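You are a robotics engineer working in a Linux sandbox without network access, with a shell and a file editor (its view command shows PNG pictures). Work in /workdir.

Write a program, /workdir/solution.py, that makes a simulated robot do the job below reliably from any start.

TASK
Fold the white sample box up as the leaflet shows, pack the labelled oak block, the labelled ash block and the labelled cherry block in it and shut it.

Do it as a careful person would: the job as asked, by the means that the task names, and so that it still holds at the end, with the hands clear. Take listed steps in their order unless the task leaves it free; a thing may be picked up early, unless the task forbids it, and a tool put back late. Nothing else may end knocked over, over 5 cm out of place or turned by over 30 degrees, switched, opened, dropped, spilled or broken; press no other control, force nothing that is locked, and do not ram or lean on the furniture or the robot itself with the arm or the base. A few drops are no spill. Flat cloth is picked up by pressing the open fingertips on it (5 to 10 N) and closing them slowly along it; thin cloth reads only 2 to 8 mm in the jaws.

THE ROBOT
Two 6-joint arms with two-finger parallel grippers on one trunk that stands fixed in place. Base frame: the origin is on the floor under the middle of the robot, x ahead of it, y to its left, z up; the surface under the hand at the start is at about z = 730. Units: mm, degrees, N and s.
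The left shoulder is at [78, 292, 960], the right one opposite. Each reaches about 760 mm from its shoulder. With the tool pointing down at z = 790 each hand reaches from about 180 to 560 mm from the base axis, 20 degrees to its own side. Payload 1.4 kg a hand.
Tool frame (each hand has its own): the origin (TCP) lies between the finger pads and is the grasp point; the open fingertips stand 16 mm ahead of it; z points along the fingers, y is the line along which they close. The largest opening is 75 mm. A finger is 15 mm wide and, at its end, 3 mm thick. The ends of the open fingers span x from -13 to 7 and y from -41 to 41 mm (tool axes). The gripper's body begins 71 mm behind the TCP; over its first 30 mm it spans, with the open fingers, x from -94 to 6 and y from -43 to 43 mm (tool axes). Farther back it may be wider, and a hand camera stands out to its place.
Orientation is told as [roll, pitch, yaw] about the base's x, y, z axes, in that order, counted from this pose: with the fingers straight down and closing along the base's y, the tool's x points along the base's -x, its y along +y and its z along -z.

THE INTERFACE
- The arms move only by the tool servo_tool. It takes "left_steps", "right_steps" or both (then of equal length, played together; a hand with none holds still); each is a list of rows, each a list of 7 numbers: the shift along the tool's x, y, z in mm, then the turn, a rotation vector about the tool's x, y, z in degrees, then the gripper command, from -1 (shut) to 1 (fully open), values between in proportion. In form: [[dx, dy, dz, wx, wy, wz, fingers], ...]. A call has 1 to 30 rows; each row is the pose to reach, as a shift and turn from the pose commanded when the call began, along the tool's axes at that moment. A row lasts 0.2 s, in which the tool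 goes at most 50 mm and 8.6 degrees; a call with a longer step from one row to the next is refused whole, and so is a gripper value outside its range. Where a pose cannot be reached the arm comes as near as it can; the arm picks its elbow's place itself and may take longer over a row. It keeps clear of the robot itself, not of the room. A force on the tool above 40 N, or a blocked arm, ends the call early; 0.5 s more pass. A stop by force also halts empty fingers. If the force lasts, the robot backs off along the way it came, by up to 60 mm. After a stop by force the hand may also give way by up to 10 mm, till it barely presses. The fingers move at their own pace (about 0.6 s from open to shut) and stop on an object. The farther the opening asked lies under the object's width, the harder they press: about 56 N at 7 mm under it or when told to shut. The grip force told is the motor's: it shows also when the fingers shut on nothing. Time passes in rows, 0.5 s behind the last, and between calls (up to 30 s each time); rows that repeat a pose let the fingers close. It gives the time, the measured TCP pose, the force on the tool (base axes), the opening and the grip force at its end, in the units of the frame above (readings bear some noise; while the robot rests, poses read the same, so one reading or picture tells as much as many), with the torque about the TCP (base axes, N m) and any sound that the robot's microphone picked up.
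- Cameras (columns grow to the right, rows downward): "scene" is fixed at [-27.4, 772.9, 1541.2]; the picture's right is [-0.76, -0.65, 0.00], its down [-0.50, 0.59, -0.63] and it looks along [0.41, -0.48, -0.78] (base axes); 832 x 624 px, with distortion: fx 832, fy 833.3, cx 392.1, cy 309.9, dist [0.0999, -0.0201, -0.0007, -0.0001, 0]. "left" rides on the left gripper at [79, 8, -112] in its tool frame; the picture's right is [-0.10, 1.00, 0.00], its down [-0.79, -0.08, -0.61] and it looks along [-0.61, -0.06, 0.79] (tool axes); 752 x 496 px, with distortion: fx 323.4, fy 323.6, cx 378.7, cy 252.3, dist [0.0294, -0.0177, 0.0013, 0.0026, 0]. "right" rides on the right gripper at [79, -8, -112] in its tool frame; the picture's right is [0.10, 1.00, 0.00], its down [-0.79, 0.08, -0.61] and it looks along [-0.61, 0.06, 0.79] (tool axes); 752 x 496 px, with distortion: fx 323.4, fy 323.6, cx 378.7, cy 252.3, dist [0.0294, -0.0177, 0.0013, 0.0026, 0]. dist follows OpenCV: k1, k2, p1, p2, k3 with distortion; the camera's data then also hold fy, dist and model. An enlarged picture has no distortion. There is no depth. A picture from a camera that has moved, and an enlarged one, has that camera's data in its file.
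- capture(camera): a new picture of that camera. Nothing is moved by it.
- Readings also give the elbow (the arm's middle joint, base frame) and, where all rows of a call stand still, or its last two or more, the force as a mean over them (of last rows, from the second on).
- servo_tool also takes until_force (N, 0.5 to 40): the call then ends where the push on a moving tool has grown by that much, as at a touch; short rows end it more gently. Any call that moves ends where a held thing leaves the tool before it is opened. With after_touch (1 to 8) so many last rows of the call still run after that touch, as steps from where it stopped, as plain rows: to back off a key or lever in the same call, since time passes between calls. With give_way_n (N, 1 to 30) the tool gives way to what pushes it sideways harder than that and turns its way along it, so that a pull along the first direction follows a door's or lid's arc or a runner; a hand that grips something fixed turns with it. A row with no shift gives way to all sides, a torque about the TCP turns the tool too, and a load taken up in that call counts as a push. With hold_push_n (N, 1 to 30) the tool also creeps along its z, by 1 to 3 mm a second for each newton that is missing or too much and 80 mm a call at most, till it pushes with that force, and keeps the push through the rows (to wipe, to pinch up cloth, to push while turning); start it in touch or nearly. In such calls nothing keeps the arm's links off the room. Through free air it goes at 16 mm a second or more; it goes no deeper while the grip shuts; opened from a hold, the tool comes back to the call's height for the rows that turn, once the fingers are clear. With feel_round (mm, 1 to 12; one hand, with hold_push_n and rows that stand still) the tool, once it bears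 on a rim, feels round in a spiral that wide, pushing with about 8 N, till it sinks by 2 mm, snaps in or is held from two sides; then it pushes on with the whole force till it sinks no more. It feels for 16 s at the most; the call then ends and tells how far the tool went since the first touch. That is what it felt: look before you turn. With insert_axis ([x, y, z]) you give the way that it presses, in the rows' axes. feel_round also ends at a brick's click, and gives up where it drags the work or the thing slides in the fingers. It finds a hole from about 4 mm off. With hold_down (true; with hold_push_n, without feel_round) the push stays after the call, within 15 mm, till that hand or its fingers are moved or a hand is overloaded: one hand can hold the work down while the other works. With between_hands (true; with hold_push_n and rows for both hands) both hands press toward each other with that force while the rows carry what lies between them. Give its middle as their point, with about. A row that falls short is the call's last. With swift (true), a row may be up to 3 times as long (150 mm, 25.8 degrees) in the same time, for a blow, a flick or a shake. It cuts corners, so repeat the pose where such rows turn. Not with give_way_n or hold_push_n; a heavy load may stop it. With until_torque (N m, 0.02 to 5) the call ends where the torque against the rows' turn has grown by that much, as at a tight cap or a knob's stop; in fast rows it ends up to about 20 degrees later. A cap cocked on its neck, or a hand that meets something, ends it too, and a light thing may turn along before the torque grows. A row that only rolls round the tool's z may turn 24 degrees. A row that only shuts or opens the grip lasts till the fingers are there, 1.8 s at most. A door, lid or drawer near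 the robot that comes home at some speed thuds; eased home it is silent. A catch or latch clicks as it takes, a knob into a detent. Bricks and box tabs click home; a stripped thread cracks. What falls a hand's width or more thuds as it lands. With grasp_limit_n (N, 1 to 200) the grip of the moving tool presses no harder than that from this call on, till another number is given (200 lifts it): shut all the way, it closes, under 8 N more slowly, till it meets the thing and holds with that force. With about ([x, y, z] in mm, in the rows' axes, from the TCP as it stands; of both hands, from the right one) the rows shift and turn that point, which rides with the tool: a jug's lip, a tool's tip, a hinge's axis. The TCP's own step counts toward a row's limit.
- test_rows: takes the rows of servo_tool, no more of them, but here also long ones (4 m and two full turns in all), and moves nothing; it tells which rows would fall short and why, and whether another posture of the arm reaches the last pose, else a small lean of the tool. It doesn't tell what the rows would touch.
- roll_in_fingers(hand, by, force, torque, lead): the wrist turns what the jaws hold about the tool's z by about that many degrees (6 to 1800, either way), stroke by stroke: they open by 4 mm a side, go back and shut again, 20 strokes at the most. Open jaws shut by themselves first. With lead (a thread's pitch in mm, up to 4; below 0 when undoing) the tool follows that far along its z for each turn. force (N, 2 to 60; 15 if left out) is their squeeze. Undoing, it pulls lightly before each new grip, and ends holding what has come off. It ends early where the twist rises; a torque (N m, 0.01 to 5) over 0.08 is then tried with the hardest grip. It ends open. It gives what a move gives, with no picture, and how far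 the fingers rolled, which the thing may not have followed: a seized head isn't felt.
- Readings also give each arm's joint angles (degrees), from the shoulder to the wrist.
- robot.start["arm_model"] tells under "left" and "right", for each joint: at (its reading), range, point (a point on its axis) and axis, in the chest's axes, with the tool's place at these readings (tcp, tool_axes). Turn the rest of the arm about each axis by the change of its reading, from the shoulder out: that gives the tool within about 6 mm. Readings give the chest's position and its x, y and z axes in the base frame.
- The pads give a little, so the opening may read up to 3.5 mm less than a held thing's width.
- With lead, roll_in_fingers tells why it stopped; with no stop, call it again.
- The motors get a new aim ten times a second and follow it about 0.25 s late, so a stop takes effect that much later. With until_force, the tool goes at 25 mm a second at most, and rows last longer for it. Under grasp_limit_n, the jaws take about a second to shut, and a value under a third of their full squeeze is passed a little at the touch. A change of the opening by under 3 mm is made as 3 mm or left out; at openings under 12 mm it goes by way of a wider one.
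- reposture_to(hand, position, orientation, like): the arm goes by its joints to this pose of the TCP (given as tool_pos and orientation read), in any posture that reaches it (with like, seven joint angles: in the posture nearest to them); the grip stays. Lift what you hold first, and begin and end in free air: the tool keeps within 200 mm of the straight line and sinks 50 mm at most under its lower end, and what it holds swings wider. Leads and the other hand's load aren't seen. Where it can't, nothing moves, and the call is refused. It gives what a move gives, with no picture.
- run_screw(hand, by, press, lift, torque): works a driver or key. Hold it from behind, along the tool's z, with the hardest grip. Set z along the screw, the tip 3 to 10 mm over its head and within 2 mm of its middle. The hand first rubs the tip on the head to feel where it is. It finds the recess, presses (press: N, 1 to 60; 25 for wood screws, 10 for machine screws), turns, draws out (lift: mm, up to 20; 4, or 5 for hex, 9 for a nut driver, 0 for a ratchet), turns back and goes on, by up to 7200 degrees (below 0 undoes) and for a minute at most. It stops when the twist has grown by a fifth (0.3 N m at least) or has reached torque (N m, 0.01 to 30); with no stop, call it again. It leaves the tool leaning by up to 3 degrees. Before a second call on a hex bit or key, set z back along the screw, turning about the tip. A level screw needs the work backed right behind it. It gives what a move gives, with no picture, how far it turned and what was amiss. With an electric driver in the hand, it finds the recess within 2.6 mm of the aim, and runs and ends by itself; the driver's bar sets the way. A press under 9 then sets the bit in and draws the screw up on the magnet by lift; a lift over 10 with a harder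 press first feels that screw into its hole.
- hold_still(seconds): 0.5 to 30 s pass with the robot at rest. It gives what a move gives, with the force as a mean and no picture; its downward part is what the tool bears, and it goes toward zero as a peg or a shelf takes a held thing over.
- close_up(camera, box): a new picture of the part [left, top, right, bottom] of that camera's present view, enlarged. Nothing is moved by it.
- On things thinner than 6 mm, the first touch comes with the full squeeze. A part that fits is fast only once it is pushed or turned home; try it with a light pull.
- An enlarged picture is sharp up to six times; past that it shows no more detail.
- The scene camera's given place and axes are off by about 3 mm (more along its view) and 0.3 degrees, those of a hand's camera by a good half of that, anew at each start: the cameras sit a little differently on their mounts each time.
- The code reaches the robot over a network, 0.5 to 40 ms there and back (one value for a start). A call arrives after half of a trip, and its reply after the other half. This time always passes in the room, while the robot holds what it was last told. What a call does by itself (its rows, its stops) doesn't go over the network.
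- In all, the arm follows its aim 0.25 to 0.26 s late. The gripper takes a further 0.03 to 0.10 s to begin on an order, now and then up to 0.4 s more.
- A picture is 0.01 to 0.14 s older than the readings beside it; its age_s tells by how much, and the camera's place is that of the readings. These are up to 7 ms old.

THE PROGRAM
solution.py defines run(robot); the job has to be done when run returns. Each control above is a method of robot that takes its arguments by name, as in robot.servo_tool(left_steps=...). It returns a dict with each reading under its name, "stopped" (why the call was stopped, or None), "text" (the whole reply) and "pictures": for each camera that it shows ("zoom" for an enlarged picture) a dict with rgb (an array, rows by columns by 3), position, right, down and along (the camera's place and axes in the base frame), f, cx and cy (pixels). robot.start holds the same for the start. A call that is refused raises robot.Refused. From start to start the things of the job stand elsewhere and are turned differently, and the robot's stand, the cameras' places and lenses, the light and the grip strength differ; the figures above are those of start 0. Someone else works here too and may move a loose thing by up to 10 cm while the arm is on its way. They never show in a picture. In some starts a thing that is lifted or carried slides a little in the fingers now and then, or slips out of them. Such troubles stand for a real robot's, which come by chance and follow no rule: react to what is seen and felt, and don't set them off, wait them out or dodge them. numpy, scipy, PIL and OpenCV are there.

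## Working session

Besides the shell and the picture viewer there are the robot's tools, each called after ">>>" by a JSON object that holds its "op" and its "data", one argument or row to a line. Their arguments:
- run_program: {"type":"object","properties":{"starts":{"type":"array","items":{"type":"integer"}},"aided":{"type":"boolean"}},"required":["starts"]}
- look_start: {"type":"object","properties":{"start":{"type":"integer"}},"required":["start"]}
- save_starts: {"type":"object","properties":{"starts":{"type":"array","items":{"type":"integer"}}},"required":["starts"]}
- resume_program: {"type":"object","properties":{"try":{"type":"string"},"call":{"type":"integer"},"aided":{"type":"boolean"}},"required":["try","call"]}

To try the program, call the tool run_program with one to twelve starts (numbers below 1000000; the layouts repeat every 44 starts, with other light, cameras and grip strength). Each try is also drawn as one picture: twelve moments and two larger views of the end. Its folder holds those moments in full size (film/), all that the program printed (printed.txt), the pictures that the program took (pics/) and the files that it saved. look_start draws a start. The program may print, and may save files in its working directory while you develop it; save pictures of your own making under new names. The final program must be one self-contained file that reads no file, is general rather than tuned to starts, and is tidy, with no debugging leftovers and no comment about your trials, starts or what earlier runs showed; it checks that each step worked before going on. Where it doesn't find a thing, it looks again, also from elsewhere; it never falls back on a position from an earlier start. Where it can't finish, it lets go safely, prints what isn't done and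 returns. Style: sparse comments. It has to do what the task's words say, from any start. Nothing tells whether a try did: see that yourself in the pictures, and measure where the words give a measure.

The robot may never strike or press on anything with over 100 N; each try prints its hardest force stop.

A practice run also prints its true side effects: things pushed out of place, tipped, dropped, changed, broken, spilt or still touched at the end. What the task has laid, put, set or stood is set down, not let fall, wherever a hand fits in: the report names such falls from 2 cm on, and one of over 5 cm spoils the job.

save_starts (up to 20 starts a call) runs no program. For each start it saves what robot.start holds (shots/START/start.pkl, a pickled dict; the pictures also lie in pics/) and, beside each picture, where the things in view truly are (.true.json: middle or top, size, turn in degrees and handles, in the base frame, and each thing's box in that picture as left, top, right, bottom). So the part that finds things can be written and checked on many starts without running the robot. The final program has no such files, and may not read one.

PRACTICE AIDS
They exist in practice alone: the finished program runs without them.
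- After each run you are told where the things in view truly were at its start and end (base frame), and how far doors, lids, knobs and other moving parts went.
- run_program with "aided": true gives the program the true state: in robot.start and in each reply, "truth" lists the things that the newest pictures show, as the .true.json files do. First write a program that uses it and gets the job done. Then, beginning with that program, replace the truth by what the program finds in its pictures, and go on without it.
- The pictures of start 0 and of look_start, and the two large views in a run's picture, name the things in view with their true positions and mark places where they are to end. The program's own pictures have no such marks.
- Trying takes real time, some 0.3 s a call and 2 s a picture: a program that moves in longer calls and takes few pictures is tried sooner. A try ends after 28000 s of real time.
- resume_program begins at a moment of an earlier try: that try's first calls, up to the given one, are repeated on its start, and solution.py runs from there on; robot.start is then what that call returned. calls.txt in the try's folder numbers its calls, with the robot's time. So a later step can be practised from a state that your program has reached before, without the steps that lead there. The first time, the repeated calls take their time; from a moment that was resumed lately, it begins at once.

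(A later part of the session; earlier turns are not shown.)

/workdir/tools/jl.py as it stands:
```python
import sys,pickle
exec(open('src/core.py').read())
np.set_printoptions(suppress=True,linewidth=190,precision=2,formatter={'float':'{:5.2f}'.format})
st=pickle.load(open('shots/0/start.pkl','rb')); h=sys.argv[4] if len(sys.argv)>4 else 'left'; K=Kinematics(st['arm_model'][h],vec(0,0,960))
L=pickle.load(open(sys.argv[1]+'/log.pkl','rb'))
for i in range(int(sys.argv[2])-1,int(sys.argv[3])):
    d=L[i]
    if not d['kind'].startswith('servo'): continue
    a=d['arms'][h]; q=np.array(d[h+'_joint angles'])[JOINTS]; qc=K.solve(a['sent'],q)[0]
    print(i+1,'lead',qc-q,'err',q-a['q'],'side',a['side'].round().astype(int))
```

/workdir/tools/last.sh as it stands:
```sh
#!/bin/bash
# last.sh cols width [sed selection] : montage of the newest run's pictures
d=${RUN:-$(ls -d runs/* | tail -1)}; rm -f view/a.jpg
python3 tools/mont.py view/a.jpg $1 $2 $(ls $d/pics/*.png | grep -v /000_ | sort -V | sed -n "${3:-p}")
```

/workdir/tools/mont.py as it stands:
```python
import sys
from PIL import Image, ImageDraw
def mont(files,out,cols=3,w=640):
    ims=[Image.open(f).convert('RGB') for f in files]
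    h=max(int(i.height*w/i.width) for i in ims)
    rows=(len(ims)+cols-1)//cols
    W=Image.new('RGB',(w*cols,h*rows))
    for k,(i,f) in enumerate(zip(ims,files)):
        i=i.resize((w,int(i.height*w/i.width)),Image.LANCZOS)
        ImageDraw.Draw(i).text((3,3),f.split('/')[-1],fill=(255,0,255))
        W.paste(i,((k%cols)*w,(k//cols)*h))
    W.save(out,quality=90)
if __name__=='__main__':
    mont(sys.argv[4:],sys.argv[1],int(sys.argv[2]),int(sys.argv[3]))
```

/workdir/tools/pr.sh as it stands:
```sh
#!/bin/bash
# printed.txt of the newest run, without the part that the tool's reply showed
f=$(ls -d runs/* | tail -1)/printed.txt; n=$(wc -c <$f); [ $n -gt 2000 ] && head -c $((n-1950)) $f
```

>>> {"op": "run_program", "data": {
  "starts": [0],
  "aided": true
}}

```text
start 0: the program crashed; ended at 115 s after 74 calls; force stops 0; side effects: none; picture: runs/025_start0/film.png
truly, at the start (base frame, mm): white sample box middle [336.0, 246.0, 731.0], turned -7.0 degrees; labelled oak block middle [517.0, -143.0, 751.0], turned 71.0 degrees; white sample box inside top [336.0, 248.0, 733.0], turned -7.0 degrees; labelled ash block middle [441.0, -117.0, 751.0], turned 71.0 degrees; labelled cherry block middle [366.0, -90.0, 751.0], turned 71.0 degrees; order board middle [441.0, -117.0, 736.0], turned 71.0 degrees; white sample box inner wall middle [317.0, 82.0, 731.0], turned to 0.0 degrees (shut 90.0, open 0.0); white sample box front wall middle [324.0, 136.0, 731.0], turned to -0.0 degrees (shut 90.0, open 0.0); white sample box wall top middle [320.0, 109.0, 731.0], turned to -0.0 degrees (shut 90.0, open 0.0); white sample box left front ear middle [204.0, 148.0, 731.0], turned to -0.0 degrees (shut 90.0, open 0.0); white sample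 box left side middle [216.0, 260.0, 731.0], turned to 0.0 degrees (shut 90.0, open 0.0); white sample box right front ear middle [443.0, 121.0, 731.0], turned to -0.0 degrees (shut 90.0, open 0.0); white sample box right side middle [456.0, 232.0, 731.0], turned to 0.0 degrees (shut 90.0, open 0.0); white sample box back wall middle [349.0, 356.0, 731.0], turned to -0.0 degrees (shut 90.0, open 0.0); white sample box left back ear middle [229.0, 369.0, 731.0], turned to 0.0 degrees (shut 90.0, open 0.0); white sample box right back ear middle [469.0, 342.0, 731.0], turned to 0.0 degrees (shut 90.0, open 0.0)
truly, at the end (base frame, mm): white sample box middle [363.0, 243.0, 732.0], turned -5.0 degrees; labelled oak block middle [517.0, -143.0, 751.0], turned 71.0 degrees; white sample box inside top [363.0, 245.0, 733.0], turned -5.0 degrees; labelled ash block middle [441.0, -117.0, 751.0], turned 71.0 degrees; labelled cherry block middle [366.0, -90.0, 751.0], turned 71.0 degrees; white sample box left side middle [243.0, 253.0, 734.0], turned to 5.9 degrees (shut 90.0, open 0.0); white sample box left back ear middle [252.0, 363.0, 734.0], turned to 0.0 degrees (shut 90.0, open 0.0); white sample box left front ear middle [234.0, 141.0, 734.0], turned to 0.0 degrees (shut 90.0, open 0.0); white sample box back wall middle [372.0, 354.0, 731.0], turned to -0.0 degrees (shut 90.0, open 0.0); white sample box front wall middle [354.0, 133.0, 732.0], turned to 0.0 degrees (shut 90.0, open 0.0); white sample box left lid wing middle [270.0, 471.0, 732.0], turned to 0.0 degrees (shut 90.0, open 0.0); white sample box wall top middle [352.0, 106.0, 732.0], turned to 0.0 degrees (shut 90.0, open 0.0); white sample box inner wall middle [350.0, 79.0, 732.0], turned to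 0.0 degrees (shut 90.0, open 0.0); white sample box lid middle [380.0, 459.0, 731.0], turned to -0.0 degrees (shut 90.0, open 0.0); white sample box right side middle [483.0, 234.0, 732.0], turned to 0.0 degrees (shut 90.0, open 0.0); white sample box right back ear middle [492.0, 344.0, 732.0], turned to 0.8 degrees (shut 90.0, open 0.0)
truly, parts that move: white sample box inner wall turns from 90 (shut) to 0 (open) degrees: 0 at the start, 0 to 0 on the way, 0 at the end; white sample box front wall turns from 90 (shut) to 0 (open) degrees: -0 at the start, -0 to -0 on the way, 0 at the end; white sample box wall top turns from 90 (shut) to 0 (open) degrees: -0 at the start, -0 to -0 on the way, 0 at the end; white sample box left front ear turns from 90 (shut) to 0 (open) degrees: -0 at the start, -0 to -0 on the way, 0 at the end; white sample box left side turns from 90 (shut) to 0 (open) degrees: 0 at the start, 0 to 23.4 on the way, 5.9 at the end; white sample box right front ear turns from 90 (shut) to 0 (open) degrees: -0 at the start, -0 to -0 on the way, 0 at the end; white sample box right side turns from 90 (shut) to 0 (open) degrees: 0 at the start, -0.1 to 0 on the way, 0 at the end; white sample box back wall turns from 90 (shut) to 0 (open) degrees: -0 at the start, -0 to -0 on the way, -0 at the end
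0
34  +be=1 ([389.0, 238.0, 731.0], -2.0, 0)
37  +be=1 ([391.0, 239.0, 732.0], -3.0, 0)
  edge [45.5 -2. ]
  55 [-20.3  23.8] [-0.2  1.1  2.1]
50  +be=1 ([389.0, 240.0, 731.0], -2.0, 0)
  at 100 159 65 190 [0.3 0.8 1. ]
52  +be=1 ([389.0, 240.0, 731.0], -2.0, 0)
  at 155 58 83 -479 [-0.3  0.3  0.5]
54  +be=1 ([390.0, 240.0, 731.0], -2.0, 0)
  at 155 156 39 59 [-0.4  0.3 -1.5]
56  +be=1 ([390.0, 240.0, 731.0], -2.0, 0)
61  +be=1 ([390.0, 240.0, 732.0], -2.0, 0)
score 28 left [-96.5  60.    0. ] [-0. -1.  0.] hold [ 25. -45.   3.] [ 0.3  0.5 -0.8] -15.0
  !! 67 None {'left hand out of reach, approached as far as the arm can': "row 11 (row 11: the arm would meet the robot's body; short by 12.0 mm and 3.0 degrees)"}
  !! 68 None {'left hand out of reach, approached as far as the arm can': "row 2 (row 2: the arm would meet the robot's body; short by 8.0 mm and 2.0 degrees)"}
68 shut l at [-85.8   2.3  -0.8] err [0. 0. 0.] F [  0.9   1.  -17.7] g 64.4 16.2
  !! 69 None {'left hand out of reach, approached as far as the arm can': "row 2 (row 2: the arm would meet the robot's body; short by 12.0 mm and 3.0 degrees)"}
69 top 63.5 l at [-89.2   3.1  -2.5] err [0. 0. 0.] F [  1.1   0.1 -19.7] g 64.3 15.1
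70  -side=0 +be=1 ([388.0, 240.0, 731.0], -2.0, 0)
73  -side=6 +be=1 ([363.0, 243.0, 732.0], -5.0, 0)
  !! 74 None {'left hand out of reach, approached as far as the arm can': "row 1 (row 1: the arm would meet the robot's body; short by 4.0 mm and 1.0 degrees)"}
Traceback (most recent call last):
  File "solution.py", line 750, in run
    try: main(Cell(spy,RESUME))
         ~~~~^^^^^^^^^^^^^^^^^^
  File "solution.py", line 786, in main
    flap(c,'side-',(-96.5,0),(-1,0),47,(-60,-30,0,30,60),BASE,155,190)
    ~~~~^^^^^^^^^^^^^^^^^^^^^^^^^^^^^^^^^^^^^^^^^^^^^^^^^^^^^^^^^^^^^^
  File "solution.py", line 772, in flap
    hover(c,a,h.outline()[0]); hover(c,b,hold); stand(b,hold,-hold.force[2],c.box[:3,:3]@vec(*out,0)*2.5)
    ~~~~~^^^^^^^^^^^^^^^^^^^^
  File "solution.py", line 522, in hover
    travel(cell, arm, T(p=UP * height) @ aim.pose)
    ~~~~~~^^^^^^^^^^^^^^^^^^^^^^^^^^^^^^^^^^^^^^^^
  File "solution.py", line 476, in travel
    raise Trouble('the %s arm met something on its way' % arm.hand)
<run_path>.Trouble: the left arm met something on its way
```

```bash
cd /workdir && tools/pr.sh
```

```text
dragged [387.2 236.3] 0 [  3.2   0.3 -11.4]
8   ([379.0, 240.0, 731.0], -3.0, 0)
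dragged [387.  236.7] 0 [  1.    1.5 -12.1]
10   ([380.0, 240.0, 731.0], -3.0, 0)
13   ([380.0, 240.0, 732.0], -3.0, 0)
dragged [390.2 236.8] 0 [ 2.3  0.1 -9.3]
20   ([388.0, 238.0, 731.0], -2.0, 0)
dragged [388.  237.5] 1 [ -0.8   1.5 -10.8]
22   ([388.0, 238.0, 731.0], -2.0, 0)
25   ([388.0, 238.0, 732.0], -2.0, 0)
score 15 left [96.5 60.   0. ] [-0. -1.  0.] hold [-25. -45.   3.] [ 0.6  0.3 -0.7] -15.0
32 shut l at [94.7 31.1 -1.8] err [ 8.7  1.1 -4.2] F [  3.5   2.4 -19.3] g 47.0 1.3
33 top 47.0 l at [85.7 31.5 -4.3] err [-10.8   1.5  -7.3] F [ -2.8   0.4 -17.7] g 13.6 0.0
34  +be=1 ([389.0, 238.0, 731.0], -2.0, 0)
37  +be=1 ([391.0, 239.0, 732.0], -3.0, 0)
  edge [45.5 -2. ]
  55 [-20.3  23.8] [-0.2  1.1  2.1]
50  +be=1 ([389.0, 240.0, 731.0], -2.0, 0)
  at 100 159 65 190 [0.3 0.8 1. ]
52  +be=1 ([389.0, 240.0, 731.0], -2.0, 0)
  at 155 58 83 -479 [-0.3  0.3  0.5]
54  +be=1 ([390.0, 240.0, 731.0], -2.0, 0)
  at 155 156 39 59 [-0.4  0.3 -1.5]
56  +be=1 ([390.0, 240.0, 731.0], -2.0, 0)
61  +be=1 ([390.0, 240.0, 732.0], -2.0, 0)
score 28 left [-96.5  60.    0. ] [-0. -1.  0.] hold [ 25. -45.   3.] [ 0.3  0.5 -0.8
```

```bash
cd /workdir && ls runs/025_start0/pics | grep png | tr '\n' ' '; tools/last.sh 3 520 '6,11p'; python3 tools/jl.py 025 28 34
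```

```text
000_left.png 000_right.png 000_scene.png 010_left.png 012_left.png 016_left.png 024_left.png 026_left.png 029_left.png 041_left.png 045_left.png 061_left.png 064_left.png 066_left.png 069_left.png 075_left.png 087_left.png 090_left.png Traceback (most recent call last):
  File "/workdir/tools/jl.py", line 5, in <module>
    L=pickle.load(open(sys.argv[1]+'/log.pkl','rb'))
                  ~~~~^^^^^^^^^^^^^^^^^^^^^^^^^^^^^
FileNotFoundError: [Errno 2] No such file or directory: '025/log.pkl'
```

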